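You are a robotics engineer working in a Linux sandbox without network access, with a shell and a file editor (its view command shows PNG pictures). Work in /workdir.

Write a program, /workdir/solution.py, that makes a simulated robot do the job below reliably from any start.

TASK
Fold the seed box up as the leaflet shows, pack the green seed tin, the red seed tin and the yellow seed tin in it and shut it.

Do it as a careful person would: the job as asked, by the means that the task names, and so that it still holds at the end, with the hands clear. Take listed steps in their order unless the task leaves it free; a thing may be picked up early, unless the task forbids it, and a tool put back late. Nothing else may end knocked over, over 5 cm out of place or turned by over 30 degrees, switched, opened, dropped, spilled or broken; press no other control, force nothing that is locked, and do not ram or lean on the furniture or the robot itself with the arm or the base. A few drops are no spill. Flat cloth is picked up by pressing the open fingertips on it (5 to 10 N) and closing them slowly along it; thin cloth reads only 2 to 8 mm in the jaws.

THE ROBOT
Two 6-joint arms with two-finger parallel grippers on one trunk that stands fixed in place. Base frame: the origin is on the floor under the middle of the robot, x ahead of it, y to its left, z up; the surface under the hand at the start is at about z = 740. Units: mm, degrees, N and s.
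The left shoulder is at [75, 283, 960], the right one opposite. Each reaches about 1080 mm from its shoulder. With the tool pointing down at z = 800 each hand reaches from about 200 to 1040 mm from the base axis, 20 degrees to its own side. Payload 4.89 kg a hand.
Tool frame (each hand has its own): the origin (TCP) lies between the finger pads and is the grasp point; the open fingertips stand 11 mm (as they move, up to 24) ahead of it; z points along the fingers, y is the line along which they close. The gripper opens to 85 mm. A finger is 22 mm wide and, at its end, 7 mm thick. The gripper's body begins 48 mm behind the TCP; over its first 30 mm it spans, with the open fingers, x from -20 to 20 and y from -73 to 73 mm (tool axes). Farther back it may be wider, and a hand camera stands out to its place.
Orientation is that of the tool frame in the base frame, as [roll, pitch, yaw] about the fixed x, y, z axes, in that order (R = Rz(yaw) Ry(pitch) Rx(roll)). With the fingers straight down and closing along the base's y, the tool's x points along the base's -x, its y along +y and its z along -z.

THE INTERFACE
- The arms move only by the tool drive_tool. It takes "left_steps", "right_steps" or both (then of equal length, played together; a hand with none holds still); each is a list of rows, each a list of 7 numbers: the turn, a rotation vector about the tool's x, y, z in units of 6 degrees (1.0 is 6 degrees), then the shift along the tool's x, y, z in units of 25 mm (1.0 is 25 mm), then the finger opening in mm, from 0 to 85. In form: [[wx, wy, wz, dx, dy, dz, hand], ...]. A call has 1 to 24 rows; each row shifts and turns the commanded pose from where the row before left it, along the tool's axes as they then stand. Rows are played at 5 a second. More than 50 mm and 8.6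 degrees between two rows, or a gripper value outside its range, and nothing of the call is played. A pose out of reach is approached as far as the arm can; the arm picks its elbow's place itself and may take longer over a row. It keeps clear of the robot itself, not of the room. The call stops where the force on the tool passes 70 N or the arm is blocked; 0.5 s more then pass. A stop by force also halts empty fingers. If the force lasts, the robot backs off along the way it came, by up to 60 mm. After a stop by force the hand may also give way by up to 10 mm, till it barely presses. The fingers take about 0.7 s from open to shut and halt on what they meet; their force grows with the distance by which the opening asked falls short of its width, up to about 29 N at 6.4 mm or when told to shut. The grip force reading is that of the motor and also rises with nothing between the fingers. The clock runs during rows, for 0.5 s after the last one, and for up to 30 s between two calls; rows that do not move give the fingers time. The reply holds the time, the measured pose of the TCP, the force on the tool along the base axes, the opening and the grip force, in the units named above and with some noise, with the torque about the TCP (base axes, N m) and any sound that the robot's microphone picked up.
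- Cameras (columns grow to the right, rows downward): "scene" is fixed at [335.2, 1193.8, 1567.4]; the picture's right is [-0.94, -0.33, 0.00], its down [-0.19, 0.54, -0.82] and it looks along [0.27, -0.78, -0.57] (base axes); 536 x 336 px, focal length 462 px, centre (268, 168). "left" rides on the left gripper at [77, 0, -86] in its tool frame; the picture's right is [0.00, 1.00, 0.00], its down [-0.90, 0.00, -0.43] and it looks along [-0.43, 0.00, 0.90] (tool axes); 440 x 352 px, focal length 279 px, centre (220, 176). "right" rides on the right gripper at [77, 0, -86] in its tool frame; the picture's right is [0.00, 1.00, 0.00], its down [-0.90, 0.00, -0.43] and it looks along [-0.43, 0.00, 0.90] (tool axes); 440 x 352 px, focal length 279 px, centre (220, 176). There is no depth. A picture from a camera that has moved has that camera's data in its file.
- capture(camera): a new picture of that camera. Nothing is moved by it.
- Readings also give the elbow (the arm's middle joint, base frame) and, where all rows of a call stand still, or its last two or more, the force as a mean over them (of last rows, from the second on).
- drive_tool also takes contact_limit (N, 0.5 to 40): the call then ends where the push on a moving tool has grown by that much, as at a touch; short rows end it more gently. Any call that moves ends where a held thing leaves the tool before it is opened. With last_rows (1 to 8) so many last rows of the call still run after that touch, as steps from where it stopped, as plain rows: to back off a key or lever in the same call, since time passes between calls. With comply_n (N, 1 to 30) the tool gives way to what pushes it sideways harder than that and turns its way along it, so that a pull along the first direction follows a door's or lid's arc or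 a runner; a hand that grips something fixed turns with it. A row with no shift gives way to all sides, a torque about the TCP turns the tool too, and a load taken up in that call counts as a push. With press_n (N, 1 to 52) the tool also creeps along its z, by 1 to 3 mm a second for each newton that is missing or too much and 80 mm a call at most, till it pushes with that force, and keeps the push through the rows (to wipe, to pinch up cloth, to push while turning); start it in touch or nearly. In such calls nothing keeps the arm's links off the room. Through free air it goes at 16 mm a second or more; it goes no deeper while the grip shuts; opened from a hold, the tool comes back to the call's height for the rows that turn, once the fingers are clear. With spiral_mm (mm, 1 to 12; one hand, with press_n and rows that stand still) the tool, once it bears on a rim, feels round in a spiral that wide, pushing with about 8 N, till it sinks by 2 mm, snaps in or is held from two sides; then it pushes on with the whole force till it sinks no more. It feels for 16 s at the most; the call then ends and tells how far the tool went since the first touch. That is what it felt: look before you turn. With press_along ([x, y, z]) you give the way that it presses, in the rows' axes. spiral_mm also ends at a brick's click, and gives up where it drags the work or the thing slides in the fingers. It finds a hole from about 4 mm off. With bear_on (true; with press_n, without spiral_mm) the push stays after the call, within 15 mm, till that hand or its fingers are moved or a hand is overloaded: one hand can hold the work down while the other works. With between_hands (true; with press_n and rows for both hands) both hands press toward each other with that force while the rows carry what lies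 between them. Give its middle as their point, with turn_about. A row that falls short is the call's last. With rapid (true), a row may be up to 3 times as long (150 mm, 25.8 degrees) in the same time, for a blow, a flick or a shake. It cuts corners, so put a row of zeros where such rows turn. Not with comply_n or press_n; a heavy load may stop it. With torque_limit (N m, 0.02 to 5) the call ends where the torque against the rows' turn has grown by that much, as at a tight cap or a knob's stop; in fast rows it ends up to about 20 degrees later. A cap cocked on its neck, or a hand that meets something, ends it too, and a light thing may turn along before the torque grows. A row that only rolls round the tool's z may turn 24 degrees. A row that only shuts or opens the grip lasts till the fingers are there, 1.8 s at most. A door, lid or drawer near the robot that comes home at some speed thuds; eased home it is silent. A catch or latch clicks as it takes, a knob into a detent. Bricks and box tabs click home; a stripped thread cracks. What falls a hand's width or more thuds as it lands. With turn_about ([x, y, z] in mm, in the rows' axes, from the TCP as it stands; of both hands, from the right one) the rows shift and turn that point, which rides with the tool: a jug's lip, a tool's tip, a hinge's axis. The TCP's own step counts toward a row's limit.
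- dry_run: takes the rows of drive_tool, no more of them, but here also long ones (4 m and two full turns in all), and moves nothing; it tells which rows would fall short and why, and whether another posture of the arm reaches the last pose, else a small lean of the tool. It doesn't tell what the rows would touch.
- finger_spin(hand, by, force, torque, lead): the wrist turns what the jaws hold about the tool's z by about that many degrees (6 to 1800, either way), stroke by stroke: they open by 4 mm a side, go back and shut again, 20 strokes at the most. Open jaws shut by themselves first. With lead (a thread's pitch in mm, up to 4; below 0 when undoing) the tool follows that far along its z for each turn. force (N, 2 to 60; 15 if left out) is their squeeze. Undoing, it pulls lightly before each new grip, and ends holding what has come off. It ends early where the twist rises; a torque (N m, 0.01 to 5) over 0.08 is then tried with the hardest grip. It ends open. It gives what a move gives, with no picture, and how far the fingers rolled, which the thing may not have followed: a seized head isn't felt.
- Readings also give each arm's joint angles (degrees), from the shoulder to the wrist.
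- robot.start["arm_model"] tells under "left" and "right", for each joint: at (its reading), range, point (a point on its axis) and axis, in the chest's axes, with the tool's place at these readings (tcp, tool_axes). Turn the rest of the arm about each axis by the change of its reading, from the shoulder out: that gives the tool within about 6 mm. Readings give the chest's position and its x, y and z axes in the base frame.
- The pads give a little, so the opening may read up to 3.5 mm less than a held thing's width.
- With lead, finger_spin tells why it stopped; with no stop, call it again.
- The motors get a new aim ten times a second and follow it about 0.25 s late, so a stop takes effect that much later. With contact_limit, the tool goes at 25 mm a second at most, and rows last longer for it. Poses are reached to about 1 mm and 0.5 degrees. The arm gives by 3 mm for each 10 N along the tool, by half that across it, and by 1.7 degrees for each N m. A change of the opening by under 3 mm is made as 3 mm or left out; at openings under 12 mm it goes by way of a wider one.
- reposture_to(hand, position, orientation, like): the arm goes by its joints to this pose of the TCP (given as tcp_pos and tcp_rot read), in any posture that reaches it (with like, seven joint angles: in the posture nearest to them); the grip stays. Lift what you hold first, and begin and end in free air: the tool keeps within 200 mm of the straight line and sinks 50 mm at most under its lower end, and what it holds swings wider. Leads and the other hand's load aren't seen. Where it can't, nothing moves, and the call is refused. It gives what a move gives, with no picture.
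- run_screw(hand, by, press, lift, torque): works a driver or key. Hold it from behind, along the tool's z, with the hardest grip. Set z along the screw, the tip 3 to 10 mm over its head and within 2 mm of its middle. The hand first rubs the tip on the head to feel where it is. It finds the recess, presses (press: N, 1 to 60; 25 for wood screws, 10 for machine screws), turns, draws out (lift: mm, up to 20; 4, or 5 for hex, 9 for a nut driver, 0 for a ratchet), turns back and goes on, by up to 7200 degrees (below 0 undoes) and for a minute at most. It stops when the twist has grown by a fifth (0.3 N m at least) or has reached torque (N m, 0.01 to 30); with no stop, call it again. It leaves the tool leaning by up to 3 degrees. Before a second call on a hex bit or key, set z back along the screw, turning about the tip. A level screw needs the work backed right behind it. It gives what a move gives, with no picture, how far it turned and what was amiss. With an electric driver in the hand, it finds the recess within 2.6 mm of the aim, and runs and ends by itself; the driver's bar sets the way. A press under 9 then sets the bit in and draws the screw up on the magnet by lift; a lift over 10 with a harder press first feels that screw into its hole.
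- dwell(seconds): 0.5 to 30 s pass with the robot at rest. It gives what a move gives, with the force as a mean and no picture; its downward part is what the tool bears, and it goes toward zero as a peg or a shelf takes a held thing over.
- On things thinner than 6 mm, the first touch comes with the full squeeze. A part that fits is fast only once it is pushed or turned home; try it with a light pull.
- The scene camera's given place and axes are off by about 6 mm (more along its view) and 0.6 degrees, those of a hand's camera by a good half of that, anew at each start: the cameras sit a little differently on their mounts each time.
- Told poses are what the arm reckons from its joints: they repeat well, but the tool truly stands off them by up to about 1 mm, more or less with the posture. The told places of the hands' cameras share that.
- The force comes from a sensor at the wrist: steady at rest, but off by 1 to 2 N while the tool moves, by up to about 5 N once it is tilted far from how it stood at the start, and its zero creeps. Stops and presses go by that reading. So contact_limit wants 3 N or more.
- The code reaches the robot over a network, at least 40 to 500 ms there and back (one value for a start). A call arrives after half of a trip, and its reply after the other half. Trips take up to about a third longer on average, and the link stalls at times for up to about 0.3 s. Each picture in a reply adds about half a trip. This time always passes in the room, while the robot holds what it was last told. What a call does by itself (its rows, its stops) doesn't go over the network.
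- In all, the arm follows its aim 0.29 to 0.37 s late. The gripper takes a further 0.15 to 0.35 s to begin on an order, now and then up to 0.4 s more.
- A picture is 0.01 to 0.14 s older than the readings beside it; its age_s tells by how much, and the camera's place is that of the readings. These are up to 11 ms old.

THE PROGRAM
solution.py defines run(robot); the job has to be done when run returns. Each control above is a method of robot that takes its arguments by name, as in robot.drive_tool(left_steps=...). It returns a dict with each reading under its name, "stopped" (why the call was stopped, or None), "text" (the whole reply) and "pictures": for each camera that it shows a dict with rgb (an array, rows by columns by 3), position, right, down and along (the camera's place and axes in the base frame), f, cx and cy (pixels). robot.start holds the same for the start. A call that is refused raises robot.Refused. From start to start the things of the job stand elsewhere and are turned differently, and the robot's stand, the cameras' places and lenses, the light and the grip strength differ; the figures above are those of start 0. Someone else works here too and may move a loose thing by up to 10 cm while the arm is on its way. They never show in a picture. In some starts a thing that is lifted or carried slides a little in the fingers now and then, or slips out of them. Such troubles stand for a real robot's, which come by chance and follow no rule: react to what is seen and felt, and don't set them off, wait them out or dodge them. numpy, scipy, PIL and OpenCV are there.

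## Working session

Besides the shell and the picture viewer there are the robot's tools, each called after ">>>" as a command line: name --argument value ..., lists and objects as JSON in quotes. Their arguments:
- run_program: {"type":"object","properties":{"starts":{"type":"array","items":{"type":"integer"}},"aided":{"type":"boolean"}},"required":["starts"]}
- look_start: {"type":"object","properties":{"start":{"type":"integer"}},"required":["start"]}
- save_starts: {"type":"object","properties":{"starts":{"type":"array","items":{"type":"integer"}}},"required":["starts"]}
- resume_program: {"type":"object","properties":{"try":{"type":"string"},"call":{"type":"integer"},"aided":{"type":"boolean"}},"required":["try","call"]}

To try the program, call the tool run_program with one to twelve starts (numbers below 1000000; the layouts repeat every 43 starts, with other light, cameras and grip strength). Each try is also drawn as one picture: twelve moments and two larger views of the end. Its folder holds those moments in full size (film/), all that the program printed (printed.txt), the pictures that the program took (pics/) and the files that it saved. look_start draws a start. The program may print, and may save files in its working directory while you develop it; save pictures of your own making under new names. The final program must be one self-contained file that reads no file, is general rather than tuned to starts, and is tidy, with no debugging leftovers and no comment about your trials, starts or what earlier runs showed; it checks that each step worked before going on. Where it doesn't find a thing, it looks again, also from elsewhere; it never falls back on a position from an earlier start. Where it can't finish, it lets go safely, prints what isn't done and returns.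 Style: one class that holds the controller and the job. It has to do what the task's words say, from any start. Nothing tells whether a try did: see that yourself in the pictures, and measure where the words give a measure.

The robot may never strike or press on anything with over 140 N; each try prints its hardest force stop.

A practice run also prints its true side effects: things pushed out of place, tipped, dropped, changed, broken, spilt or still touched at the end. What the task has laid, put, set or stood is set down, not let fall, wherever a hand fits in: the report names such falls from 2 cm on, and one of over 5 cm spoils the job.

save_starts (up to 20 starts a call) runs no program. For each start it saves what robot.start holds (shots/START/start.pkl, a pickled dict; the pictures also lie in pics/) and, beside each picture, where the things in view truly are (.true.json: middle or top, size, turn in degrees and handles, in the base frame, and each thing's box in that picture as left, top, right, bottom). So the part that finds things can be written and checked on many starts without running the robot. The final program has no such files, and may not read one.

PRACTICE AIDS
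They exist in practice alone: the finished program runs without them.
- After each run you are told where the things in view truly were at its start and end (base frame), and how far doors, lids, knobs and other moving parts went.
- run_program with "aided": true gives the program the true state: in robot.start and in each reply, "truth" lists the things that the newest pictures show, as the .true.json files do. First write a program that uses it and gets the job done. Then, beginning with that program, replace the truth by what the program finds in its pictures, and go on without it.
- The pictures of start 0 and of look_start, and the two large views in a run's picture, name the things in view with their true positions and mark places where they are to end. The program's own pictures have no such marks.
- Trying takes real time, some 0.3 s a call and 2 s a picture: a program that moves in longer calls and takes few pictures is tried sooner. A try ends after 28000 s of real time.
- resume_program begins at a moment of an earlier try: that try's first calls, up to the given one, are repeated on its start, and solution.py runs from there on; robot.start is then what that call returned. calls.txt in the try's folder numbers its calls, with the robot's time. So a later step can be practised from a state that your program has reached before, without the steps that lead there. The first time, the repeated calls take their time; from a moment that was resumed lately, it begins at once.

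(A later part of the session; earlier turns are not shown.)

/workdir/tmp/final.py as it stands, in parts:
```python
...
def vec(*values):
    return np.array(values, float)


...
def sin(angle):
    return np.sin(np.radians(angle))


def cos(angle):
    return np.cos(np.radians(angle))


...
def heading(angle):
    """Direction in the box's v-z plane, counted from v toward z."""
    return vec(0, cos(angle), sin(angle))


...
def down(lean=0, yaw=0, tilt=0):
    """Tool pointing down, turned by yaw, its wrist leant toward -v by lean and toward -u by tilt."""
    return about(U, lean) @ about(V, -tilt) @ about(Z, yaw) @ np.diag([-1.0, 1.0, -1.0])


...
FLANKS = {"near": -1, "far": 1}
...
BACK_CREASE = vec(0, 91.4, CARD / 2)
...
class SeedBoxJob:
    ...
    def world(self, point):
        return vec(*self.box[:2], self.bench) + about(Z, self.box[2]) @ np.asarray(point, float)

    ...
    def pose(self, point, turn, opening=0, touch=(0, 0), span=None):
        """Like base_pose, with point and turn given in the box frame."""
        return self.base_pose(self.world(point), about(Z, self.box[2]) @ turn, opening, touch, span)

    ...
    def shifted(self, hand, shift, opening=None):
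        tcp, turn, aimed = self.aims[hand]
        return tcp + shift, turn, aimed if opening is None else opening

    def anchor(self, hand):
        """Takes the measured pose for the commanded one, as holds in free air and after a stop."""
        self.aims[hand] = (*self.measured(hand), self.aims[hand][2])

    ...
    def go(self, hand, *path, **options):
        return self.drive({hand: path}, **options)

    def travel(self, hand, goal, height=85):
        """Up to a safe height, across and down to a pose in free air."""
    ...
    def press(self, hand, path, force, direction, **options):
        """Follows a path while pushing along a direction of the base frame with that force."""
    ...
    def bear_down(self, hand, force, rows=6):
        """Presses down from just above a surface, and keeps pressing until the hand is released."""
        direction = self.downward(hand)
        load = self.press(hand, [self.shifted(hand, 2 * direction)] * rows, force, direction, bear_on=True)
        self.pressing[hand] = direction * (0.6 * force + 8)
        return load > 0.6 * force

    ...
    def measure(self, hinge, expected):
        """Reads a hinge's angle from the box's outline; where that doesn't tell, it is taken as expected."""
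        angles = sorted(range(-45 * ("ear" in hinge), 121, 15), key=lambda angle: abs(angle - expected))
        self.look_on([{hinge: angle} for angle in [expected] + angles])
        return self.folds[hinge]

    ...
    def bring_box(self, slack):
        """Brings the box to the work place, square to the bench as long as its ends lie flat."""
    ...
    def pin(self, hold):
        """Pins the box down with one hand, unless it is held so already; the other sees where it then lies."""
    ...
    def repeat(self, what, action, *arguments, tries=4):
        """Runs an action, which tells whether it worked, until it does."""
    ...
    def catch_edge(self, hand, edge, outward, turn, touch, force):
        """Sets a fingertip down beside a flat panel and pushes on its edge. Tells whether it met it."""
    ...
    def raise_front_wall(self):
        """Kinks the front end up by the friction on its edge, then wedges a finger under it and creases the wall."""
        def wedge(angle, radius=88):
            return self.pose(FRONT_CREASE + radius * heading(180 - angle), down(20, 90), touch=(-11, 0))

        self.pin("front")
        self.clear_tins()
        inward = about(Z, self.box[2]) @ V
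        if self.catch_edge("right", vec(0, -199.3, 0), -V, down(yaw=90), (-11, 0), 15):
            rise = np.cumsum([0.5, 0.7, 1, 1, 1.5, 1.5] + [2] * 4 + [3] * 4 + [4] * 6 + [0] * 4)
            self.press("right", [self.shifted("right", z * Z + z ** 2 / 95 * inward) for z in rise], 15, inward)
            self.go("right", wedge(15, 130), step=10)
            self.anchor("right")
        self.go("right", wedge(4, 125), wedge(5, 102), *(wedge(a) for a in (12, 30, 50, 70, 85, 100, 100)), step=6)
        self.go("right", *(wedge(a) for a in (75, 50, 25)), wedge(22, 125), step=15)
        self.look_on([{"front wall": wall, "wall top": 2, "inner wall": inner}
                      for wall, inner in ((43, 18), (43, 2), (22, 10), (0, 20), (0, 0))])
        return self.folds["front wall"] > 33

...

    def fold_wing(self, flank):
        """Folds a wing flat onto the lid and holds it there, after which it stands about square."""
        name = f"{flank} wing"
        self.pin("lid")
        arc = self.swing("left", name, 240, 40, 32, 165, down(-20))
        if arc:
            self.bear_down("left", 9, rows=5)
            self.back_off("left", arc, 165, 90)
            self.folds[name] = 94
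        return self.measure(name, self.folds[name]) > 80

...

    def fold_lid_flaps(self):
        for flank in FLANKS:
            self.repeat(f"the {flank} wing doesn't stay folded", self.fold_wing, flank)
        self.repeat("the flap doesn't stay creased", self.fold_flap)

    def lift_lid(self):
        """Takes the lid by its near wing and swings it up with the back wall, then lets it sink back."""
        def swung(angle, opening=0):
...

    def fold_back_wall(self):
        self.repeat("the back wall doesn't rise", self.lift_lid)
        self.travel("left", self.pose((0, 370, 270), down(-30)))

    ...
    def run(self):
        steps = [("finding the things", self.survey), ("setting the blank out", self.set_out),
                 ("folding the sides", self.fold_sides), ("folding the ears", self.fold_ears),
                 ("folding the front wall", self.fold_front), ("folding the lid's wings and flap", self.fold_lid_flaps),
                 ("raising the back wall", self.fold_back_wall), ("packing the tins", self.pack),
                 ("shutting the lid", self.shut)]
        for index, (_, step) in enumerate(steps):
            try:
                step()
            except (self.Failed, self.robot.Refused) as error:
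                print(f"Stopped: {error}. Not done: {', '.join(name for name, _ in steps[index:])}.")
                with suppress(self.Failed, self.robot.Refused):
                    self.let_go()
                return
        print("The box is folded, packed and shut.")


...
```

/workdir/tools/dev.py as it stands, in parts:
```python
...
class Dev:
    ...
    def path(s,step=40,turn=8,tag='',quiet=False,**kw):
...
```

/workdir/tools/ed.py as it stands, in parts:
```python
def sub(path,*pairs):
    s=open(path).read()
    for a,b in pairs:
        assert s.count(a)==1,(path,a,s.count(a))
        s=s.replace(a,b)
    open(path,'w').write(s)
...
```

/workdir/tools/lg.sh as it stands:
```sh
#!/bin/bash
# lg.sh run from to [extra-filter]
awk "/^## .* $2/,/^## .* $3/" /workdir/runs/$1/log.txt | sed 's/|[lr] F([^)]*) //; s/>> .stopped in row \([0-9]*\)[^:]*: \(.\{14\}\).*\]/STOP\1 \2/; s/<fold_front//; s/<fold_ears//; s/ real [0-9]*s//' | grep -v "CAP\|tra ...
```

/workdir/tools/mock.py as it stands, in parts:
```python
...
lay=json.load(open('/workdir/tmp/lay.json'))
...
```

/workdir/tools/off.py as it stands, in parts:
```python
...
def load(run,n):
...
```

```bash
cd /workdir; for s in 0 2 4 8 9; do tools/lg.sh 036_start$s raise_front roll_inner 'conta=6\|press=6\|fit\|likel' | grep -v "catch_edge<r\|r15\|r12" ; done; grep -n -A8 "^138 " runs/036_start3/log.txt | head -40
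```

```text
## 123 raise_front_wall
127 298 press<catch_edge press=15 |r6 (0.0,-210,-1.0) w0.0 F(-1.5,-14.3,3.8)  BOX(660.7,195.5,-0.9)
128 304 press<raise_front_wall press=15 |r24 (-0.1,-180,49.6) w0.0 WT=6
129 306 raise_front_wall |r6 (-0.7,-228,31.5) w0.0 
130 312 raise_front_wall |r24 (-0.0,-159,65.4) w0.0 
   == raise_front_wall() -> False
## 134 raise_front_wall
138 333 press<catch_edge press=15 |r6 (-0.4,-210,-1.0) w0.0 F(-0.9,-13.6,1.0) 
139 339 press<raise_front_wall press=15 |r24 (0.1,-181,50.9) w0.0 e(-0.0,-1.7,1.7) F(0.3,-5.6,3.1) FW=7 IW=14 WT=42 BOX(661.1,196.6,-0.8)
140 341 raise_front_wall |r6 (-0.1,-227,31.5) w0.0 FW=-0 IW=0 WT=17
141 347 raise_front_wall |r24 (-0.8,-159,66.2) w0.0 FW=34 IW=7 WT=32
   == raise_front_wall() -> True
## 145 roll_inner_wall
## 135 raise_front_wall
139 299 press<catch_edge press=15 |r6 (0.1,-209,-0.9) w0.0 F(-1.4,-13.8,-0.4)  BOX(710.8,142.5,0.8)
140 304 press<raise_front_wall press=15 |r24 (-0.1,-176,49.2) w0.0 e(-0.2,2.1,-0.0) IW=-2 WT=6
141 307 raise_front_wall |r7 (0.1,-227,32.7) w0.0 
142 312 raise_front_wall |r24 (0.1,-159,64.0) w0.0 
   == raise_front_wall() -> False
## 146 raise_front_wall
150 333 press<catch_edge press=15 |r6 (0.5,-209,-1.0) w0.0 F(-1.8,-14.5,2.0) 
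151 338 press<raise_front_wall press=15 |r24 (0.8,-179,50.0) w0.0 F(-0.3,-4.5,2.0) FW=8 IW=14 WT=43 BOX(711.2,143.7,0.9)
152 340 raise_front_wall |r7 (0.0,-227,31.9) w0.0 FW=-0 IW=0 WT=18
153 346 raise_front_wall |r24 (0.2,-159,64.2) w0.0 FW=33 IW=8 WT=34
   == raise_front_wall() -> True
## 157 roll_inner_wall
## 147 raise_front_wall
151 314 press<catch_edge press=15 |r6 (0.5,-209,-0.9) w0.0 F(0.6,-13.1,1.3)  BOX(707.6,152.6,1.4)
152 320 press<raise_front_wall press=15 |r24 (-0.3,-175,49.7) w0.0 e(-0.4,3.0,0.5) IW=-2 WT=5
153 322 raise_front_wall |r7 (0.6,-228,31.9) w0.0 
154 328 raise_front_wall |r24 (-0.1,-159,65.1) w0.0 
   == raise_front_wall() -> False
## 158 raise_front_wall
162 348 press<catch_edge press=15 |r6 (0.2,-209,-1.1) w0.0 F(-1.3,-13.7,2.5) 
163 354 press<raise_front_wall press=15 |r24 (0.6,-181,49.1) w0.0 e(0.6,-2.8,-0.1) F(0.0,-5.3,2.1) FW=8 IW=14 WT=40 BOX(707.6,154.0,1.4)
164 357 raise_front_wall |r6 (0.7,-228,30.6) w0.0 FW=-0 IW=0 WT=16
165 362 raise_front_wall |r24 (-0.4,-159,65.0) w0.0 FW=34 IW=7 WT=30
   == raise_front_wall() -> True
## 169 roll_inner_wall
## 125 raise_front_wall
129 278 press<catch_edge press=15 |r6 (0.7,-209,-0.4) w0.0 F(-0.7,-13.8,3.6)  BOX(610.9,235.1,-1.2)
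130 284 press<raise_front_wall press=15 |r24 (0.2,-185,50.4) w0.0 e(-0.0,-7.0,1.2) F(-0.1,-6.8,2.9) FW=6 IW=15 WT=33 BOX(610.7,236.1,-1.3)
131 286 raise_front_wall |r6 (0.1,-227,32.0) w0.0 FW=-0 IW=-1 WT=10
132 292 raise_front_wall |r24 (-0.1,-158,65.2) w0.0 WT=14 BOX(611.2,239.3,-0.9)
   == raise_front_wall() -> False
## 136 raise_front_wall
140 312 press<catch_edge press=15 |r6 (0.2,-209,-0.6) w0.0 F(-2.3,-14.9,3.2) 
141 317 press<raise_front_wall press=15 |r24 (0.3,-173,50.3) w0.0 e(0.2,5.1,1.1) F(-0.3,-4.0,2.0) FW=11 IW=12 WT=49
142 319 raise_front_wall |r7 (-0.5,-227,32.2) w0.0 FW=-0 IW=1 WT=21
143 325 raise_front_wall |r24 (-0.0,-159,64.2) w0.0 FW=31 IW=7 WT=39
   == raise_front_wall() -> True
## 147 roll_inner_wall
## 125 raise_front_wall
129 292 press<catch_edge press=15 |r6 (0.4,-209,-0.9) w0.0 F(-1.0,-14.0,2.0)  BOX(715.4,148.4,-0.2)
130 297 press<raise_front_wall press=15 |r24 (0.4,-184,50.4) w0.0 e(0.4,-6.1,1.2) F(0.4,-6.2,3.1) FW=6 IW=15 WT=34
131 300 raise_front_wall |r6 (-0.1,-227,31.4) w0.0 FW=0 IW=-1 WT=11
132 305 raise_front_wall |r24 (-0.2,-159,65.4) w0.0 WT=13 BOX(716.1,151.5,0.3)
   == raise_front_wall() -> False
## 136 raise_front_wall
140 326 press<catch_edge press=15 |r6 (0.3,-208,-0.4) w0.0 e(0.3,2.9,0.6) F(-0.7,-13.9,2.5) 
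141 332 press<raise_front_wall press=15 |r24 (0.3,-173,49.8) w0.0 e(0.3,4.5,0.6) F(0.5,-4.0,1.2) FW=12 IW=12 WT=47
142 334 raise_front_wall |r7 (-0.3,-227,31.5) w0.0 FW=0 IW=1 WT=20
143 340 raise_front_wall |r24 (0.3,-159,64.5) w0.0 FW=31 IW=7 WT=37
   == raise_front_wall() -> True
## 147 roll_inner_wall
189:138 312 press<raise_front_wall press=15 |l F(-1.8,1.1,36.1) |r24 (0.0,-177,49.0) w0.0 IW=-2 WT=6 BOX(612.3,229.6,-0.3)
190-139 314 raise_front_wall<fold_front |l F(-2.0,2.0,36.7) |r7 (0.2,-227,31.2) w0.0 
191-140 320 raise_front_wall<fold_front |l F(-1.7,0.9,36.0) |r24 (-0.2,-158,65.6) w0.0 
192-141 324 raise_front_wall<fold_front |l F(-1.8,0.9,36.4) |r15 (-0.7,-87.2,84.2) w0.0 
193-142 327 raise_front_wall<fold_front |l F(-1.7,1.4,36.3) |r12 (-0.3,-218,44.7) w0.0 
194-143 331 travel<look |l F(-1.7,1.2,36.4) |r15 (-40.5,-130,225) w85.2 
195-144 331 look<look_on CAP right 
196-      tin green (650,-108) 3 (89.2,58.5) whole err(1.5,0.8) -1
197-      tin red (739,-137) 57 (78.0,59.9) whole err(-1.3,-4.0) -0
```

```bash
cd /workdir; ls; ls tmp | head -80
```

```text
bak
exp
pics
runs
shots
solution.py
src
start0
tmp
tools
c1.py
c2.py
c3.py
c4.py
c5.py
c6.py
c7.py
c8.py
c9.py
final.py
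lay.json
m.png
m2.png
p1.py
p2.py
p3.py
p4.py
p5.py
poses.json
```

```bash
cd /workdir; ls pics | head -80; ls start0 start0/pics; ls runs | tail -12; ls runs/036_start3 | head -40
```

```text
start0:
pics

start0/pics:
000_left.json
000_left.png
000_right.json
000_right.png
000_scene.json
000_scene.png
035_start1
035_start12
035_start13
035_start3
035_start6
035_start7
036_start0
036_start2
036_start3
036_start4
036_start8
036_start9
calls.txt
film
film.png
log.txt
pics
printed.txt
s000_survey.pkl
s003_calibrate.pkl
s003_set_out.pkl
s066_fold_side_near.pkl
s066_fold_sides.pkl
s084_fold_side_far.pkl
s098_fold_back_ear_near.pkl
s098_fold_ears.pkl
s107_fold_back_ear_far.pkl
s116_fold_front_ear_near.pkl
s128_fold_front_ear_far.pkl
s133_fold_front.pkl
s133_raise_front_wall.pkl
s144_raise_front_wall.pkl
s155_roll_inner_wall.pkl
s164_seat_tabs.pkl
s168_fold_lid_flaps.pkl
s168_fold_wing_near.pkl
s188_fold_wing_far.pkl
s201_fold_flap.pkl
s212_fold_back_wall.pkl
s212_lift_lid.pkl
s228_pack.pkl
s231_pack_next.pkl
s242_pack_next.pkl
s253_pack_next.pkl
s262_pack_next.pkl
s273_shut.pkl
s273_shut_lid.pkl
solution.py
v002.pkl
v003.pkl
v005.pkl
v011.pkl
```

View /workdir/start0/pics/000_scene.png

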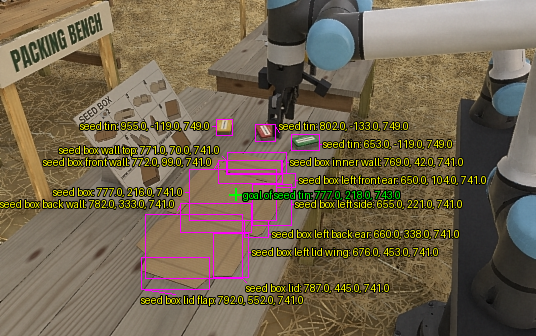

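```bash
cd /workdir; ls runs | head -30; ls runs/001*/ runs/001*/pics runs/002*/pics | head -60; grep -il leaflet exp/* | head
```

```text
002_start0
003_start0
004_start10
005_start10
006_start10
007_start10
008_start10
009_start10
010_start10
011_start10
012_start10
013_start10
014_start10
015_start10
016_start10
017_start10
018_start10
019_start10
020_start10
021_start10
022_start10
023_start10
024_start10
025_start10
026_start10
027_start10
028_start10
028_start18
029_start10
030_start10
runs/002_start0/pics:
000_left.json
000_left.png
000_right.json
000_right.png
000_scene.json
000_scene.png
002_left.json
002_left.png
004_left.json
004_left.png
007_left.json
007_left.png
009_left.json
009_left.png
012_left.json
012_left.png
013_scene.json
013_scene.pngls: cannot access 'runs/001*/': No such file or directory
ls: cannot access 'runs/001*/pics': No such file or directory
```

```bash
cd /workdir; python3 - <<'E'
from PIL import Image
import glob
fs=sorted(glob.glob('runs/002_start0/pics/0[01][2-9]_left.png'))
print(fs)
ims=[Image.open(f).convert('RGB') for f in fs]
W=Image.new('RGB',(440*3,352*2))
for i,im in enumerate(ims[:6]): W.paste(im,(440*(i%3),352*(i//3)))
W.save('tmp/leaf.png')
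E
ls runs/003_start0/pics
```

```text
['runs/002_start0/pics/002_left.png', 'runs/002_start0/pics/004_left.png', 'runs/002_start0/pics/007_left.png', 'runs/002_start0/pics/009_left.png', 'runs/002_start0/pics/012_left.png']
000_left.json
000_left.png
000_right.json
000_right.png
000_scene.json
000_scene.png
004_right.json
004_right.png
006_right.json
006_right.png
008_right.json
008_right.png
010_right.json
010_right.png
013_right.json
013_right.png
015_right.json
015_right.png
017_right.json
017_right.png
020_right.json
020_right.png
022_right.json
022_right.png
024_right.json
024_right.png
026_right.json
026_right.png
029_right.json
029_right.png
033_left.json
033_left.png
035_left.json
035_left.png
```

View /workdir/tmp/leaf.png

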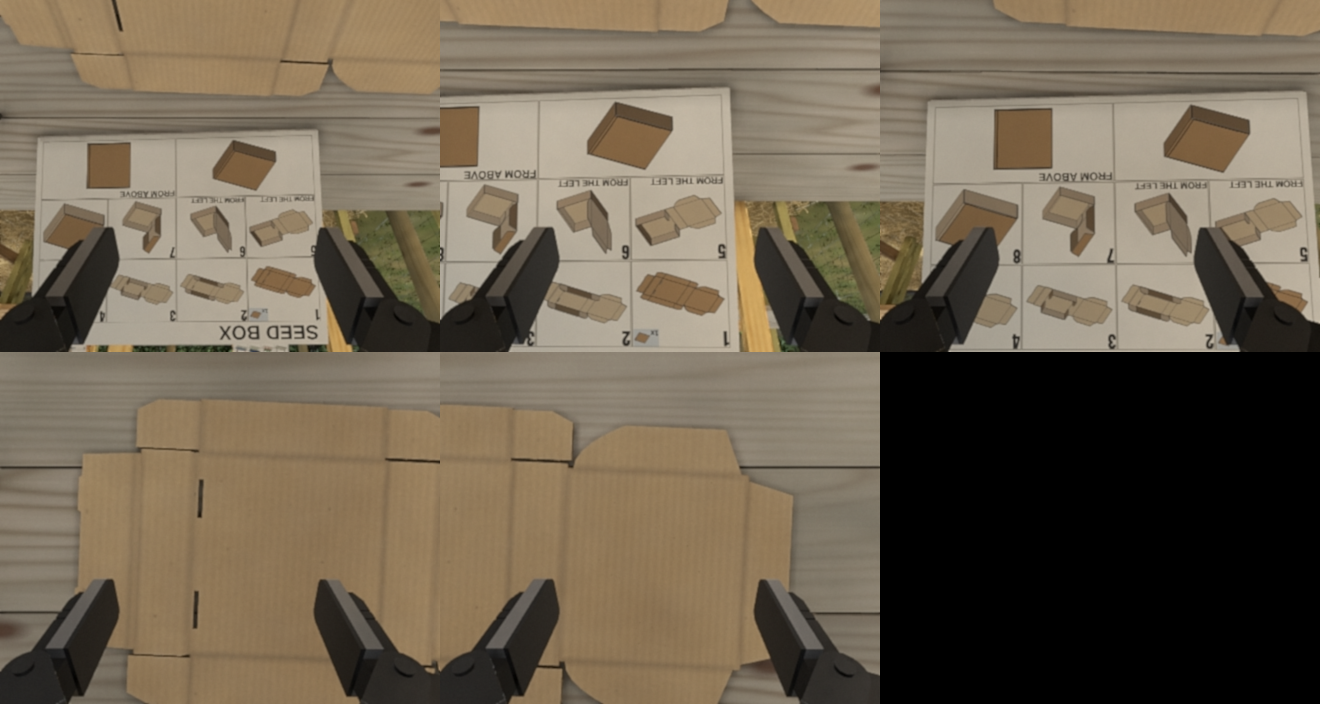

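```bash
cd /workdir; cat tools/build.sh; ls tools; cat tools/hook.py 2>/dev/null | head -150; cat tools/ed.py; cat tools/lg.sh
```

```text
#!/bin/bash
# build.sh [dev]  -> solution.py
cd /workdir
{ cat src/a_head.py; echo; cat src/b_ctrl.py | sed '1{/^$/d}'; } > /dev/null
cat src/a_head.py src/b_ctrl.py <(echo) src/c_vision.py src/d_job.py > tmp/final.py
cp tmp/final.py solution.py
if [ "$1" = dev ]; then
cat >> solution.py <<EOT


def run(robot):
    import sys
    sys.path.insert(0, "/workdir/tools")
    import hook
    hook.run(SeedBoxJob, robot, globals(), ${2:-})
EOT
fi
python3 -c "import ast;ast.parse(open('/workdir/solution.py').read())"
__pycache__
boxm.py
build.sh
col.py
comp.py
dev.py
ed.py
geo.py
hook.py
last.sh
lg.sh
mock.py
model.py
mont.py
off.py
ortho.py
prims.py
reach.py
recal.py
vt1.py
"""dev logging around the job class"""
import glob, inspect, os, pickle, time, traceback, copy
import numpy as np
from boxm import true_frame
np.set_printoptions(precision=1, suppress=True, linewidth=200)
SKIP = {'call', 'drive', 'go', '<genexpr>', 'wrapper', 'run', 'repeat', '<module>', 'snap', '<listcomp>', '<lambda>'}
AB = lambda n: ''.join(w[0] for w in n.split()).upper()
def f(a): return '(' + ','.join(f'{x:.0f}' if abs(x) > 99 else f'{x:.1f}' for x in a) + ')'
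def run(Job, robot, G, stop=None, script=None):
    LOG = open('log.txt', 'w', buffering=1); t0 = time.time()
    def log(*a): print(*a, file=LOG)
    class Dev(Job):
        truth = {}; ttins = []; n = 0; last_ang = {}; done = []
        def take(s, r):
            t = r.get('truth')
            if t:
                t = t['things'] if isinstance(t, dict) else t
                s.truth = {x['name'].replace('seed box ', ''): x for x in t}
                s.ttins = [x for x in t if x['name'] == 'seed tin']
        def where(s):
            st = [x for x in inspect.stack(0) if x.filename.endswith('solution.py') and x.function not in SKIP]
            return '<'.join(x.function for x in st[:2])
        def tb(s):
            try: return np.array(true_frame(s.truth))
            except Exception: return None
        def angs(s):
            cur = {AB(n): x['now'] for n, x in s.truth.items() if 'now' in x}
            ch = {k: v for k, v in cur.items() if abs(v - s.last_ang.get(k, 0)) > 1.5}
            s.last_ang = {**s.last_ang, **ch}
            out = ' '.join(f'{k}={v:.0f}' for k, v in sorted(ch.items()))
            tb = s.tb()
            if tb is not None and (getattr(s, 'last_tb', None) is None or np.abs((tb - s.last_tb) * (1, 1, 3)).max() > 1):
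                s.last_tb = tb; out += f' BOX({tb[0]:.1f},{tb[1]:.1f},{tb[2]:.1f})'
            b = s.truth.get('seed box')
            if b and b.get('tilt', 0) > 1: out += f" tilt{b['tilt']}"
            return out
        def call(s, control, **a):
            r = Job.call(s, control, **a); s.n += 1; s.take(r)
            out = f"{s.n} {s.now['clock']:.0f} {s.where()}"
            if control == 'capture': out += ' CAP ' + a['camera']
            else:
                opt = ''.join(f' {k[:5]}={a[k]}' for k in ('press_n', 'contact_limit') if k in a)
                out += opt
                for h in ('left', 'right'):
                    F = np.array(s.now[h + '_contact_force'])
                    if h + '_steps' in a:
                        e = s.measured(h)[0] - s.aims[h][0]
                        tip = s.fingertip(h) if s.box is not None else s.measured(h)[0]
                        out += f" |{h[0]}{len(a[h + '_steps'])} {f(tip)} w{s.opening(h):.1f}"
                        if np.abs(e).max() > 1.5: out += f' e{f(e)}'
                        if np.abs(F).max() > 3: out += f' F{f(F)}'
                    elif np.abs(F).max() > 5: out += f' |{h[0]} F{f(F)}'
                extra = [l[:110] for l in r['text'].split('\n') if l and not l.startswith(('clock', 'left_', 'right_', 'chest', 'stops so', 'left joints', 'right joints'))]
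                if extra or r['stopped']: out += f" >> {r['stopped']!r:.40} {extra}"
            log(out, s.angs())
            return r
        def snap(s, hand):
            v = Job.snap(s, hand); v.n = s.n
            pickle.dump(dict(state=s.state(), truth=s.truth, ttins=s.ttins, hand=hand, where=s.where()), open(f'v{s.n:03d}.pkl', 'wb'))
            return v
        def fit_box(s, views, box, hinges=None, mounts=(), **k):
            fit = Job.fit_box(s, views, box, hinges, mounts, **k); tb = s.tb()
            if 'reaches' in k and not mounts: return fit
            same = np.abs(fit.box - getattr(s, 'last_fit', 0)).max() < 1 and s.n == getattr(s, 'last_n', 0); s.last_fit, s.last_n = fit.box, s.n
            if not same: log(f"      fit {f(fit.box)} m{fit.matched} s{fit.share:.2f}" + (f' err{f(fit.box - tb)}' if tb is not None else '')
                + ''.join(f' {AB(h)}={fit.folds[h]:.0f}' for h in hinges or ()) + ''.join(f' {h}{np.round(fit.mounts[h], 2).tolist()}' for h in mounts))
            return fit
        def likeliest(s, view, options):
            o = Job.likeliest(s, view, options)
            if len(options) > 1 and options.index(o): log('      likeliest', options.index(o), list(o.values()))
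            return o
        def find_tin(s, view, colour, *a, **k):
            t = Job.find_tin(s, view, colour, *a, **k)
            if t and (t.whole or 'look_at_tin' in s.where() or 'pack_next' in s.where()) and (s.n < 4 or 'tin' in s.where() or 'pack' in s.where()) and not s.where().startswith('note_tins<look_at'):
                near = min(s.ttins, key=lambda x: np.linalg.norm(np.array(x['centre'][:2]) - t.at), default=None)
                log(f"      tin {colour} {f(t.at)} {t.turn:.0f} {f(t.size)} {'whole' if t.whole else 'part'}" + (f" err{f(t.at - near['centre'][:2])} {(t.turn - near['yaw'] + 90) % 180 - 90:.0f}" if near else ''))
            return t
        def state(s):
            return copy.deepcopy({k: v for k, v in s.__dict__.items() if k not in ('robot',) and not callable(v)} | {'now': {k: v for k, v in s.now.items() if k != 'pictures'}})
        def repeat(s, what, action, *a, **k):
            def wrapper(*a):
                s.mark(action.__name__ + ''.join('_' + str(x) for x in a))
                try: ok = action(*a)
                except Job.Blocked as e: print(f"{s.n} blocked {action.__name__}{a} {str(e)[:60]}"); raise
                log(f'   == {action.__name__}{a} -> {ok}')
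                if not ok and action.__name__ != 'pack_next': print(f"{s.n} retry {action.__name__}{a}")
                return ok
            return Job.repeat(s, what, wrapper, *a, **k)
        def mark(s, name):
            pickle.dump(dict(s.state(), mark=name), open(f's{s.n:03d}_{name}.pkl', 'wb'))
            log(f'## {s.n} {name} real {time.time() - t0:.0f}s')
    job = Dev(robot); job.take(robot.start)
    resumed = None
    if robot.start['clock'] > 0:
        best = []
        for p in glob.glob('/workdir/runs/*/s[0-9]*.pkl'):
            st = pickle.load(open(p, 'rb'))
            if abs(st['now']['clock'] - robot.start['clock']) < 0.35 and all(np.allclose(st['now'][h + '_tcp_pos'], robot.start[h + '_tcp_pos'], atol=0.6) for h in ('left', 'right')):
                best.append((p.split('/')[-2], -os.path.getmtime(p), p, st))
        _, _, p, st = sorted(best, key=lambda x: (-int(x[0][:3]), -x[1]))[0]
        resumed = st.pop('mark'); job.__dict__.update(st); job.take(robot.start); print('resumed', p)
    names = [s for s in G.get('DEV_STEPS', ('survey', 'set_out', 'fold_sides', 'fold_ears', 'fold_front', 'fold_lid_flaps', 'fold_back_wall', 'pack', 'shut'))]
    if script:
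        exec(open(script).read(), dict(G, job=job, log=log, f=f))
        return
    for name in names:
        def step(name=name, real=getattr(job, name)):
            if name in job.done: return
            job.mark(name); real(); job.done = job.done + [name]
            print(f"{name} ok: call {job.n}, {job.now['clock']:.0f}s, real {time.time() - t0:.0f}s")
            if name == stop: raise SystemExit
        setattr(job, name, step)
    try: job.run()
    except SystemExit: pass
    except Exception: print(traceback.format_exc()[-1200:])
    if job.truth: print(' '.join(f"{AB(n)}={x['now']:.0f}" for n, x in sorted(job.truth.items()) if 'now' in x))
def sub(path,*pairs):
    s=open(path).read()
    for a,b in pairs:
        assert s.count(a)==1,(path,a,s.count(a))
        s=s.replace(a,b)
    open(path,'w').write(s)
def between(path,a,b,new):
    s=open(path).read(); i=s.index(a); k=s.index(b,i); open(path,'w').write(s[:i]+new+s[k:])
A,B,C,D=('/workdir/src/'+x+'.py' for x in('a_head','b_ctrl','c_vision','d_job'))
#!/bin/bash
# lg.sh run from to [extra-filter]
awk "/^## .* $2/,/^## .* $3/" /workdir/runs/$1/log.txt | sed 's/|[lr] F([^)]*) //; s/>> .stopped in row \([0-9]*\)[^:]*: \(.\{14\}\).*\]/STOP\1 \2/; s/<fold_front//; s/<fold_ears//; s/ real [0-9]*s//' | grep -v "CAP\|travel<\|tin .*whole${4:+\\|$4}" | cut -c1-170
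```

```bash
cd /workdir; python3 - <<'E'
import pickle,glob,numpy as np
for f in sorted(glob.glob('runs/03[56]_start*/s*_fold_lid_flaps.pkl')):
    s=pickle.load(open(f,'rb'))
    s=s if isinstance(s,dict) else s.__dict__
    b=s['box']; e=s['bench_front']
    th=np.radians(b[2])
    x=b[0]-132*np.cos(th)-216*np.sin(th)
    print(f, np.round(b,1), round(e,1), np.round(s['station'],0), 'overhang',round(e-x,1))
E
cat tmp/lay.json | head -c 600
```

```text
runs/035_start1/s142_fold_lid_flaps.pkl [610.8 231.1  -0.8] 500 [612. 235.   0.] overhang 18.3
runs/035_start12/s206_fold_lid_flaps.pkl [661.1 194.   -1. ] 548 [660. 195.   0.] overhang 15.1
runs/035_start13/s206_fold_lid_flaps.pkl [ 6.611e+02  1.949e+02 -4.000e-01] 546 [658. 195.   0.] overhang 15.5
runs/035_start6/s184_fold_lid_flaps.pkl [ 6.096e+02  2.360e+02 -4.000e-01] 496 [608. 235.   0.] overhang 16.8
runs/035_start7/s169_fold_lid_flaps.pkl [654.7 195.8   0.9] 548 [660. 195.   0.] overhang 28.6
runs/036_start0/s158_fold_lid_flaps.pkl [659.5 196.3  -1. ] 548 [660. 195.   0.] overhang 16.5
runs/036_start2/s170_fold_lid_flaps.pkl [710.  143.5   0.9] 596 [708. 145.   0.] overhang 21.2
runs/036_start3/s168_fold_lid_flaps.pkl [ 6.111e+02  2.298e+02 -5.000e-01] 502 [614. 230.   0.] overhang 20.9
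runs/036_start4/s182_fold_lid_flaps.pkl [705.8 152.6   1.5] 592 [704. 150.   0.] overhang 23.6
runs/036_start8/s160_fold_lid_flaps.pkl [609.6 237.8  -1.1] 498 [610. 235.   0.] overhang 16.2
runs/036_start9/s160_fold_lid_flaps.pkl [7.149e+02 1.497e+02 2.000e-01] 598 [710. 145.   0.] overhang 15.7
{"0": {"front": 550, "end": -398, "box": [777.0, 216.0, -2.582177686945013], "things": [["seed tin", 653.0, -119.0, -137.0, [84.0, 54.0, 19.0]], ["seed tin", 802.0, -133.0, 127.0, [84.0, 54.0, 19.0]], ["seed tin", 955.0, -119.0, -72.0, [84.0, 54.0, 19.0]]]}, "1": {"front": 502, "end": -352, "box": [686.0, 198.0, 2.2754564382542033], "things": [["seed tin", 597.0, -169.0, -56.0, [84.0, 54.0, 19.0]], ["seed tin", 771.0, -71.0, 146.0, [84.0, 54.0, 19.0]], ["seed tin", 874.0, -109.0, 87.0, [84.0, 54.0, 19.0]]]}, "2": {"front": 600, "end": -390, "box": [824.0, 218.0, 12.650325617114287], "things": 
```

```bash
cd /workdir; cp tmp/final.py bak/final_036.py; cp -r src bak/src_036; python3 - <<'E'
import sys; sys.path.insert(0,'tools')
from ed import *
sub(D,
('''        if self.catch_edge("right", vec(0, -199.3, 0), -V, down(yaw=90), (-11, 0), 15):
            rise = np.cumsum([0.5, 0.7, 1, 1, 1.5, 1.5] + [2] * 4 + [3] * 4 + [4] * 6 + [0] * 4)
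            self.press("right", [self.shifted("right", z * Z + z ** 2 / 95 * inward) for z in rise], 15, inward)
            self.go("right", wedge(15, 130), step=10)
            self.anchor("right")
''','''        rise = np.cumsum([0.5, 0.7, 1, 1, 1.5, 1.5] + [2] * 4 + [3] * 4 + [4] * 6 + [0] * 4)
        for _ in range(2):
            if self.catch_edge("right", vec(0, -199.3, 0), -V, down(yaw=90), (-11, 0), 15):
                self.press("right", [self.shifted("right", z * Z + z ** 2 / 95 * inward) for z in rise], 15, inward)
                self.go("right", wedge(15, 130), step=10)
                self.anchor("right")
'''),
('''"""Kinks the front end up by the friction on its edge, then wedges a finger under it and creases the wall."""''',
 '''"""Kinks the front end up twice by the friction on its edge, wedges a finger under it and creases the wall."""'''),
('''    def fold_wing(self, flank):
''','''    def raise_back_wall(self):
        """Hooks a fingertip under the near wing, where it overhangs the bench, and swings the back wall upright."""
        def hook(angle, depth=14):
            return self.pose(BACK_CREASE + 125 * heading(angle) + (depth - 132) * U, down(-30, -90, 35), touch=(-11, 7))

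        overhang = self.bench_front - self.world((-132, 216, 0))[0]
        if overhang < 14:
            self.station[0] = self.box[0] + overhang - 24
            self.bring_box(1)
        self.pin("back")
        self.travel("left", hook(-11, -15))
        self.go("left", hook(-11), step=5, contact_limit=6)
        self.go("left", *(hook(a) for a in np.linspace(-6, 96, 18)))
        self.go("left", *(hook(a) for a in np.linspace(88, 16, 9)), hook(16, -20))
        self.folds["back wall"] = 35
        return self.measure("back wall", 35) > 22

    def fold_back_wall(self):
        self.repeat("the back wall doesn't rise", self.raise_back_wall)

    def lay_lid_down(self):
        """Lays the lid back on the bench, which bears it while its wings and flap are folded."""
        def arc(angle):
            return self.pose(BACK_CREASE + 90 * heading(angle) + 2 * Z, down())

        self.pin("back")
        start = self.folds["back wall"] + 15
        self.travel("left", arc(start))
        self.go("left", *(arc(a) for a in np.linspace(start, 3, 9)))
        self.bear_down("left", 15, rows=15)
        self.folds["back wall"] = 0
        return self.measure("back wall", 0) < 15

    def fold_wing(self, flank):
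'''),
('''    def fold_lid_flaps(self):
        for flank in FLANKS:
            self.repeat(f"the {flank} wing doesn't stay folded", self.fold_wing, flank)
        self.repeat("the flap doesn't stay creased", self.fold_flap)

''',''),
('''    def fold_back_wall(self):
        self.repeat("the back wall doesn't rise", self.lift_lid)
''','''    def fold_lid_flaps(self):
        self.repeat("the lid doesn't lie down", self.lay_lid_down)
        for flank in FLANKS:
            self.repeat(f"the {flank} wing doesn't stay folded", self.fold_wing, flank)
        self.repeat("the flap doesn't stay creased", self.fold_flap)
        self.repeat("the lid doesn't rise again", self.lift_lid)
'''),
('''("folding the front wall", self.fold_front), ("folding the lid's wings and flap", self.fold_lid_flaps),
                 ("raising the back wall", self.fold_back_wall), ("packing the tins", self.pack),''',
'''("folding the front wall", self.fold_front), ("raising the back wall", self.fold_back_wall),
                 ("folding the lid's wings and flap", self.fold_lid_flaps), ("packing the tins", self.pack),'''),
)
E
tools/build.sh dev 'stop="fold_lid_flaps"'; python3 -c "
import json;d=json.load(open('tmp/lay.json'));print({k:v['front'] for k,v in d.items()})"; python3 tools/mock.py 1 3 2>&1 | tail -20; cat tools/mock.py | head -80
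```

```text
{'0': 550, '1': 502, '2': 600, '3': 506, '4': 594, '5': 648, '6': 498, '7': 550, '8': 500, '9': 602, '10': 500, '11': 600, '12': 548, '13': 548, '14': 600, '15': 496, '16': 600, '17': 456, '18': 648, '19': 548}
   slide green [639. -25.] -> [633 -93]
   slide yellow [ 859. -180.] -> [ 789 -189]
The box is folded, packed and shut.
3 front 506 station [618. 230.   0.] calls 261 pics 53 t 663 
"""kinematic mock: catches python errors, reach and hand-hand gaps"""
import sys, pickle, json, inspect, collections
sys.path.insert(0,'/workdir/tools')
import numpy as np
from types import SimpleNamespace as NS
from scipy.spatial.transform import Rotation as Rot
import model
G={}; exec(compile(open('/workdir/tmp/final.py').read(),'solution.py','exec'),G)
Job=G['SeedBoxJob']
lay=json.load(open('/workdir/tmp/lay.json'))
class Robot:
    class Refused(Exception): pass
    def __init__(s,n):
        s.start=pickle.load(open(f'/workdir/shots/{n}/start.pkl','rb'))
        s.P={h:[np.array(s.start[h+'_tcp_pos']),Rot.from_euler('xyz',s.start[h+'_tcp_rot'],degrees=True).as_matrix(),85.] for h in('left','right')}
        s.sunk={}; s.t=0; s.worst=collections.OrderedDict(); s.calls=0; s.time=collections.Counter()
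    def where(s):
        return [x.function for x in inspect.stack(0) if x.filename=='solution.py' and x.function not in('call','drive','go','travel','press','<genexpr>','repeat','release','run','bear_down','land')]
    def reply(s,F={}):
        r=dict(clock=s.t,stopped=None,text='')
        for h,(p,R,g) in s.P.items():
            r[h+'_tcp_pos']=p.tolist(); r[h+'_tcp_rot']=Rot.from_matrix(R).as_euler('xyz',degrees=True).tolist(); r[h+'_grip_width']=g; r[h+'_contact_force']=F.get(h,np.zeros(3)).tolist()
        return r
    def dwell(s,seconds): s.t+=seconds; return s.reply()
    def drive_tool(s,**k):
        hs=[h for h in s.P if h+'_steps' in k]; n=len(k[hs[0]+'_steps']); assert 1<=n<=24
        for h in hs:
            if 'press_n' not in k: s.P[h][0]=s.P[h][0]+s.sunk.pop(h,0)
        W=s.where(); w=W[0]; s.calls+=1; dt=0.9
        for i in range(n):
            for h in hs:
                row=np.array(k[h+'_steps'][i]); p,R,g=s.P[h]
                assert np.linalg.norm(row[:3])*6<=8.6 and np.linalg.norm(row[3:6])*25<=50 and 0<=row[6]<=85,(w,row)
                g=row[6]
                if g==0: g={'fold_back_ear':9.3,'roll_inner_wall':9.3,'lift_lid':3,'take_tin':54,'carry_tin':54,'set_down':54}.get(w,0)
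                s.P[h]=[p+R@row[3:6]*25,R@Rot.from_rotvec(np.radians(row[:3]*6)).as_matrix(),g]
            dt+=max(0.2,np.linalg.norm(row[3:6]) if 'contact_limit' in k else 0)
            c=model.check(s.P['left'],s.P['right']); key='<'.join(W[:2])
            o=s.worst.setdefault(key,dict(gap=999,ml=999,mr=999,low=999,jl=0,jr=0))
            for q in('gap','ml','mr','low'): o[q]=min(o[q],c[q])
            for q in('jl','jr'): o[q]=max(o[q],c[q],key=abs)
        s.t+=dt; s.time[W[-1]]+=dt
        F={hs[0]:-k['press_n']*(s.P[hs[0]][1]@k['press_along'])} if 'press_n' in k else {}
        r=s.reply(F)
        if F:
            d=-F[hs[0]]/k['press_n']; s.sunk[hs[0]]=d*k['press_n']*(0.28+0.25*abs(d[2]))
        return r
def go(n,verbose):
    L=lay[str(n)]; r=Robot(n)
    class M(Job):
        pics=0
        def snap(s,h): s.pics+=1; return NS(hand=h)
        def find_bench(s,v): s.bench_front,s.bench_end=L['front'],L['end']; return True
        def search_box(s,*a): return np.array(L['box'])
        def locate(s,*a,**k): return True
        def agreement(s,*a): return 0
        def seat_tabs(s): Job.seat_tabs(s); return True
        def fit_box(s,views,box,*a,**k): return NS(box=box,folds=s.folds,mounts=s.mounts,traces=[],share=1,good=True,matched=99)
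        def likeliest(s,v,o): return o[0]
        def feel_height(s,h): Job.feel_height(s,h); s.height_errors[h]=0.
        def find_tin(s,v,c):
            t=L['things'][G['COLOURS'].index(c)]
            return s.tins.get(c) or NS(colour=c,at=np.array(t[1:3]),turn=G['wrap'](t[3],180),whole=True)
        def slide_tin(s,c,*a,**k):
            p=s.tins[c].at; Job.slide_tin(s,c,*a,**k); print('   slide',c,p,'->',s.tins[c].at)
    j=M(r); j.run()
    print(n,'front',L['front'],'station',j.station,'calls',r.calls,'pics',j.pics,f't {r.t:.0f}',{k:int(v) for k,v in r.time.items()} if verbose>1 else '')
    for k,o in r.worst.items():
        if verbose>1 or o['gap']<15 or min(o['ml'],o['mr'])<8 or o['low']<40: print('   ',k,{a:int(b) for a,b in o.items()})
for a in sys.argv[2:]: go(int(a),int(sys.argv[1]))
```

```bash
cd /workdir; python3 tools/mock.py 2 3 17 5 2>&1 | grep -i "front \|back_wall\|lay_lid\|lift_lid"
```

```text
3 front 506 station [618. 230.   0.] calls 261 pics 53 t 663 {'survey': 1, 'set_out': 114, 'fold_sides': 66, 'fold_ears': 94, 'fold_front': 82, 'fold_back_wall': 31, 'fold_lid_flaps': 130, 'pack': 81, 'shut': 50}
    raise_front_wall<fold_front {'gap': 97, 'ml': 372, 'mr': 188, 'low': 162, 'jl': 11, 'jr': -70}
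    roll_inner_wall<fold_front {'gap': 28, 'ml': 372, 'mr': 120, 'low': 85, 'jl': 11, 'jr': 36}
    seat_tabs<fold_front {'gap': 51, 'ml': 372, 'mr': 123, 'low': 162, 'jl': 11, 'jr': 35}
    pin<raise_back_wall {'gap': 42, 'ml': 335, 'mr': 121, 'low': 147, 'jl': 22, 'jr': 37}
    raise_back_wall<fold_back_wall {'gap': 112, 'ml': 369, 'mr': 127, 'low': 81, 'jl': 138, 'jr': 37}
    lay_lid_down<fold_lid_flaps {'gap': 68, 'ml': 271, 'mr': 127, 'low': 147, 'jl': 22, 'jr': 37}
    pin<lift_lid {'gap': 42, 'ml': 331, 'mr': 19, 'low': 135, 'jl': 25, 'jr': 47}
    lift_lid<fold_lid_flaps {'gap': 33, 'ml': 343, 'mr': 127, 'low': 136, 'jl': 137, 'jr': 37}
17 front 456 station [568. 260.   0.] calls 251 pics 49 t 650 {'survey': 2, 'set_out': 97, 'fold_sides': 66, 'fold_ears': 94, 'fold_front': 82, 'fold_back_wall': 31, 'fold_lid_flaps': 130, 'pack': 85, 'shut': 50}
    raise_front_wall<fold_front {'gap': 97, 'ml': 423, 'mr': 205, 'low': 162, 'jl': 15, 'jr': -65}
    roll_inner_wall<fold_front {'gap': 28, 'ml': 423, 'mr': 131, 'low': 78, 'jl': 15, 'jr': 39}
    seat_tabs<fold_front {'gap': 51, 'ml': 423, 'mr': 134, 'low': 162, 'jl': 15, 'jr': 39}
    pin<raise_back_wall {'gap': 42, 'ml': 373, 'mr': 133, 'low': 144, 'jl': 28, 'jr': 41}
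    raise_back_wall<fold_back_wall {'gap': 112, 'ml': 406, 'mr': 140, 'low': 81, 'jl': 157, 'jr': 41}
    lay_lid_down<fold_lid_flaps {'gap': 68, 'ml': 313, 'mr': 140, 'low': 144, 'jl': 28, 'jr': 41}
    pin<lift_lid {'gap': 42, 'ml': 367, 'mr': 24, 'low': 133, 'jl': 31, 'jr': 50}
    lift_lid<fold_lid_flaps {'gap': 37, 'ml': 389, 'mr': 140, 'low': 136, 'jl': 143, 'jr': 41}
5 front 648 station [760.  85.   0.] calls 258 pics 51 t 659 {'survey': 2, 'set_out': 112, 'fold_sides': 66, 'fold_ears': 94, 'fold_front': 82, 'fold_back_wall': 31, 'fold_lid_flaps': 130, 'pack': 79, 'shut': 50}
    raise_front_wall<fold_front {'gap': 98, 'ml': 205, 'mr': 146, 'low': 162, 'jl': -4, 'jr': -85}
    roll_inner_wall<fold_front {'gap': 28, 'ml': 205, 'mr': 97, 'low': 109, 'jl': -4, 'jr': 21}
    seat_tabs<fold_front {'gap': 51, 'ml': 205, 'mr': 99, 'low': 162, 'jl': -4, 'jr': 21}
    pin<raise_back_wall {'gap': 42, 'ml': 194, 'mr': 94, 'low': 147, 'jl': 5, 'jr': 22}
    raise_back_wall<fold_back_wall {'gap': 112, 'ml': 240, 'mr': 97, 'low': 55, 'jl': 89, 'jr': 22}
    lay_lid_down<fold_lid_flaps {'gap': 68, 'ml': 127, 'mr': 97, 'low': 147, 'jl': 5, 'jr': 22}
    pin<lift_lid {'gap': 42, 'ml': 207, 'mr': 23, 'low': 138, 'jl': 7, 'jr': 33}
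    lift_lid<fold_lid_flaps {'gap': 13, 'ml': 139, 'mr': 97, 'low': 136, 'jl': 114, 'jr': 22}
```

>>> resume_program --try "036_start3" --call 168 --aided true

```text
start 3: the program ran to its end; ended at 574 s after 78 calls; force stops 0; side effects: seedbox is still touched; picture: runs/037_start3/film.png
truly, at the start (base frame, mm): seed box middle [743.0, 218.0, 741.0], turned 12.0 degrees; seed tin middle [639.0, -25.0, 749.0], turned 3.0 degrees; seed box inside top [742.0, 220.0, 743.0], turned 12.0 degrees; seed tin middle [740.0, -133.0, 749.0], turned -123.0 degrees; seed tin middle [859.0, -180.0, 749.0], turned 107.0 degrees; seed box left side middle [623.0, 192.0, 741.0], turned to 0.0 degrees (shut 90.0, open 0.0); seed box left back ear middle [598.0, 306.0, 741.0], turned to 0.0 degrees (shut 90.0, open 0.0); seed box left front ear middle [649.0, 77.0, 741.0], turned to -0.0 degrees (shut 90.0, open 0.0); seed box left lid wing middle [583.0, 421.0, 741.0], turned to 0.0 degrees (shut 90.0, open 0.0); seed box back wall middle [717.0, 332.0, 741.0], turned to -0.0 degrees (shut 90.0, open 0.0); seed box front wall middle [768.0, 103.0, 741.0], turned to -0.0 degrees (shut 90.0, open 0.0); seed box lid middle [693.0, 442.0, 741.0], turned to 0.0 degrees (shut 90.0, open 0.0); seed box wall top middle [774.0, 75.0, 741.0], turned to -0.0 degrees (shut 90.0, open 0.0); seed box inner wall middle [780.0, 47.0, 741.0], turned to -0.0 degrees (shut 90.0, open 0.0)
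truly, at the end (base frame, mm): seed box middle [612.0, 227.0, 741.0], turned -1.0 degrees; seed box inside top [613.0, 228.0, 743.0], turned -1.0 degrees; seed tin middle [859.0, -180.0, 749.0], turned 107.0 degrees; seed box right side middle [709.0, 225.0, 767.0], turned to 90.6 degrees (shut 90.0, open 0.0); seed box right back ear middle [682.0, 309.0, 767.0], turned to 98.1 degrees (shut 90.0, open 0.0); seed box back wall middle [615.0, 339.0, 756.0], turned to 35.4 degrees (shut 90.0, open 0.0); seed box left back ear middle [546.0, 312.0, 767.0], turned to 98.7 degrees (shut 90.0, open 0.0); seed box left side middle [516.0, 229.0, 767.0], turned to 90.1 degrees (shut 90.0, open 0.0); seed box lid flap middle [618.0, 504.0, 889.0], turned to 51.3 degrees (shut 90.0, open 0.0); seed box lid middle [617.0, 431.0, 820.0], turned to -1.1 degrees (shut 90.0, open 0.0); seed box right lid wing middle [707.0, 421.0, 838.0], turned to 95.1 degrees (shut 90.0, open 0.0); seed box left lid wing middle [524.0, 425.0, 838.0], turned to 89.9 degrees (shut 90.0, open 0.0); leaflet middle [1015.0, 250.0, 873.0], turned -90.0 degrees
truly, parts that move: seed box left side turns from 90 (shut) to 0 (open) degrees: 0 at the start, -0.1 to 160.3 on the way, 90.1 at the end; seed box left back ear turns from 90 (shut) to 0 (open) degrees: 0 at the start, -75.3 to 172.1 on the way, 98.7 at the end; seed box left front ear turns from 90 (shut) to 0 (open) degrees: -0 at the start, -76.4 to 90.3 on the way, 89.6 at the end; seed box left lid wing turns from 90 (shut) to 0 (open) degrees: 0 at the start, -0.5 to 167 on the way, 89.9 at the end; seed box back wall turns from 90 (shut) to 0 (open) degrees: -0 at the start, -0 to 90.8 on the way, 35.4 at the end; seed box front wall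 turns from 90 (shut) to 0 (open) degrees: -0 at the start, -0 to 90.6 on the way, 89.4 at the end; seed box lid turns from 90 (shut) to 0 (open) degrees: 0 at the start, -2.2 to 10.9 on the way, -1.1 at the end; seed box wall top turns from 90 (shut) to 0 (open) degrees: -0 at the start, -0 to 97.3 on the way, 88.9 at the end
resumed /workdir/runs/036_start3/s168_fold_lid_flaps.pkl
fold_back_wall ok: call 181, 434s, real 52s
fold_lid_flaps ok: call 246, 574s, real 312s
BW=35 FW=89 IW=90 LBE=99 LFE=90 LS=90 LF=51 RBE=98 RFE=90 RS=91 WT=89
```

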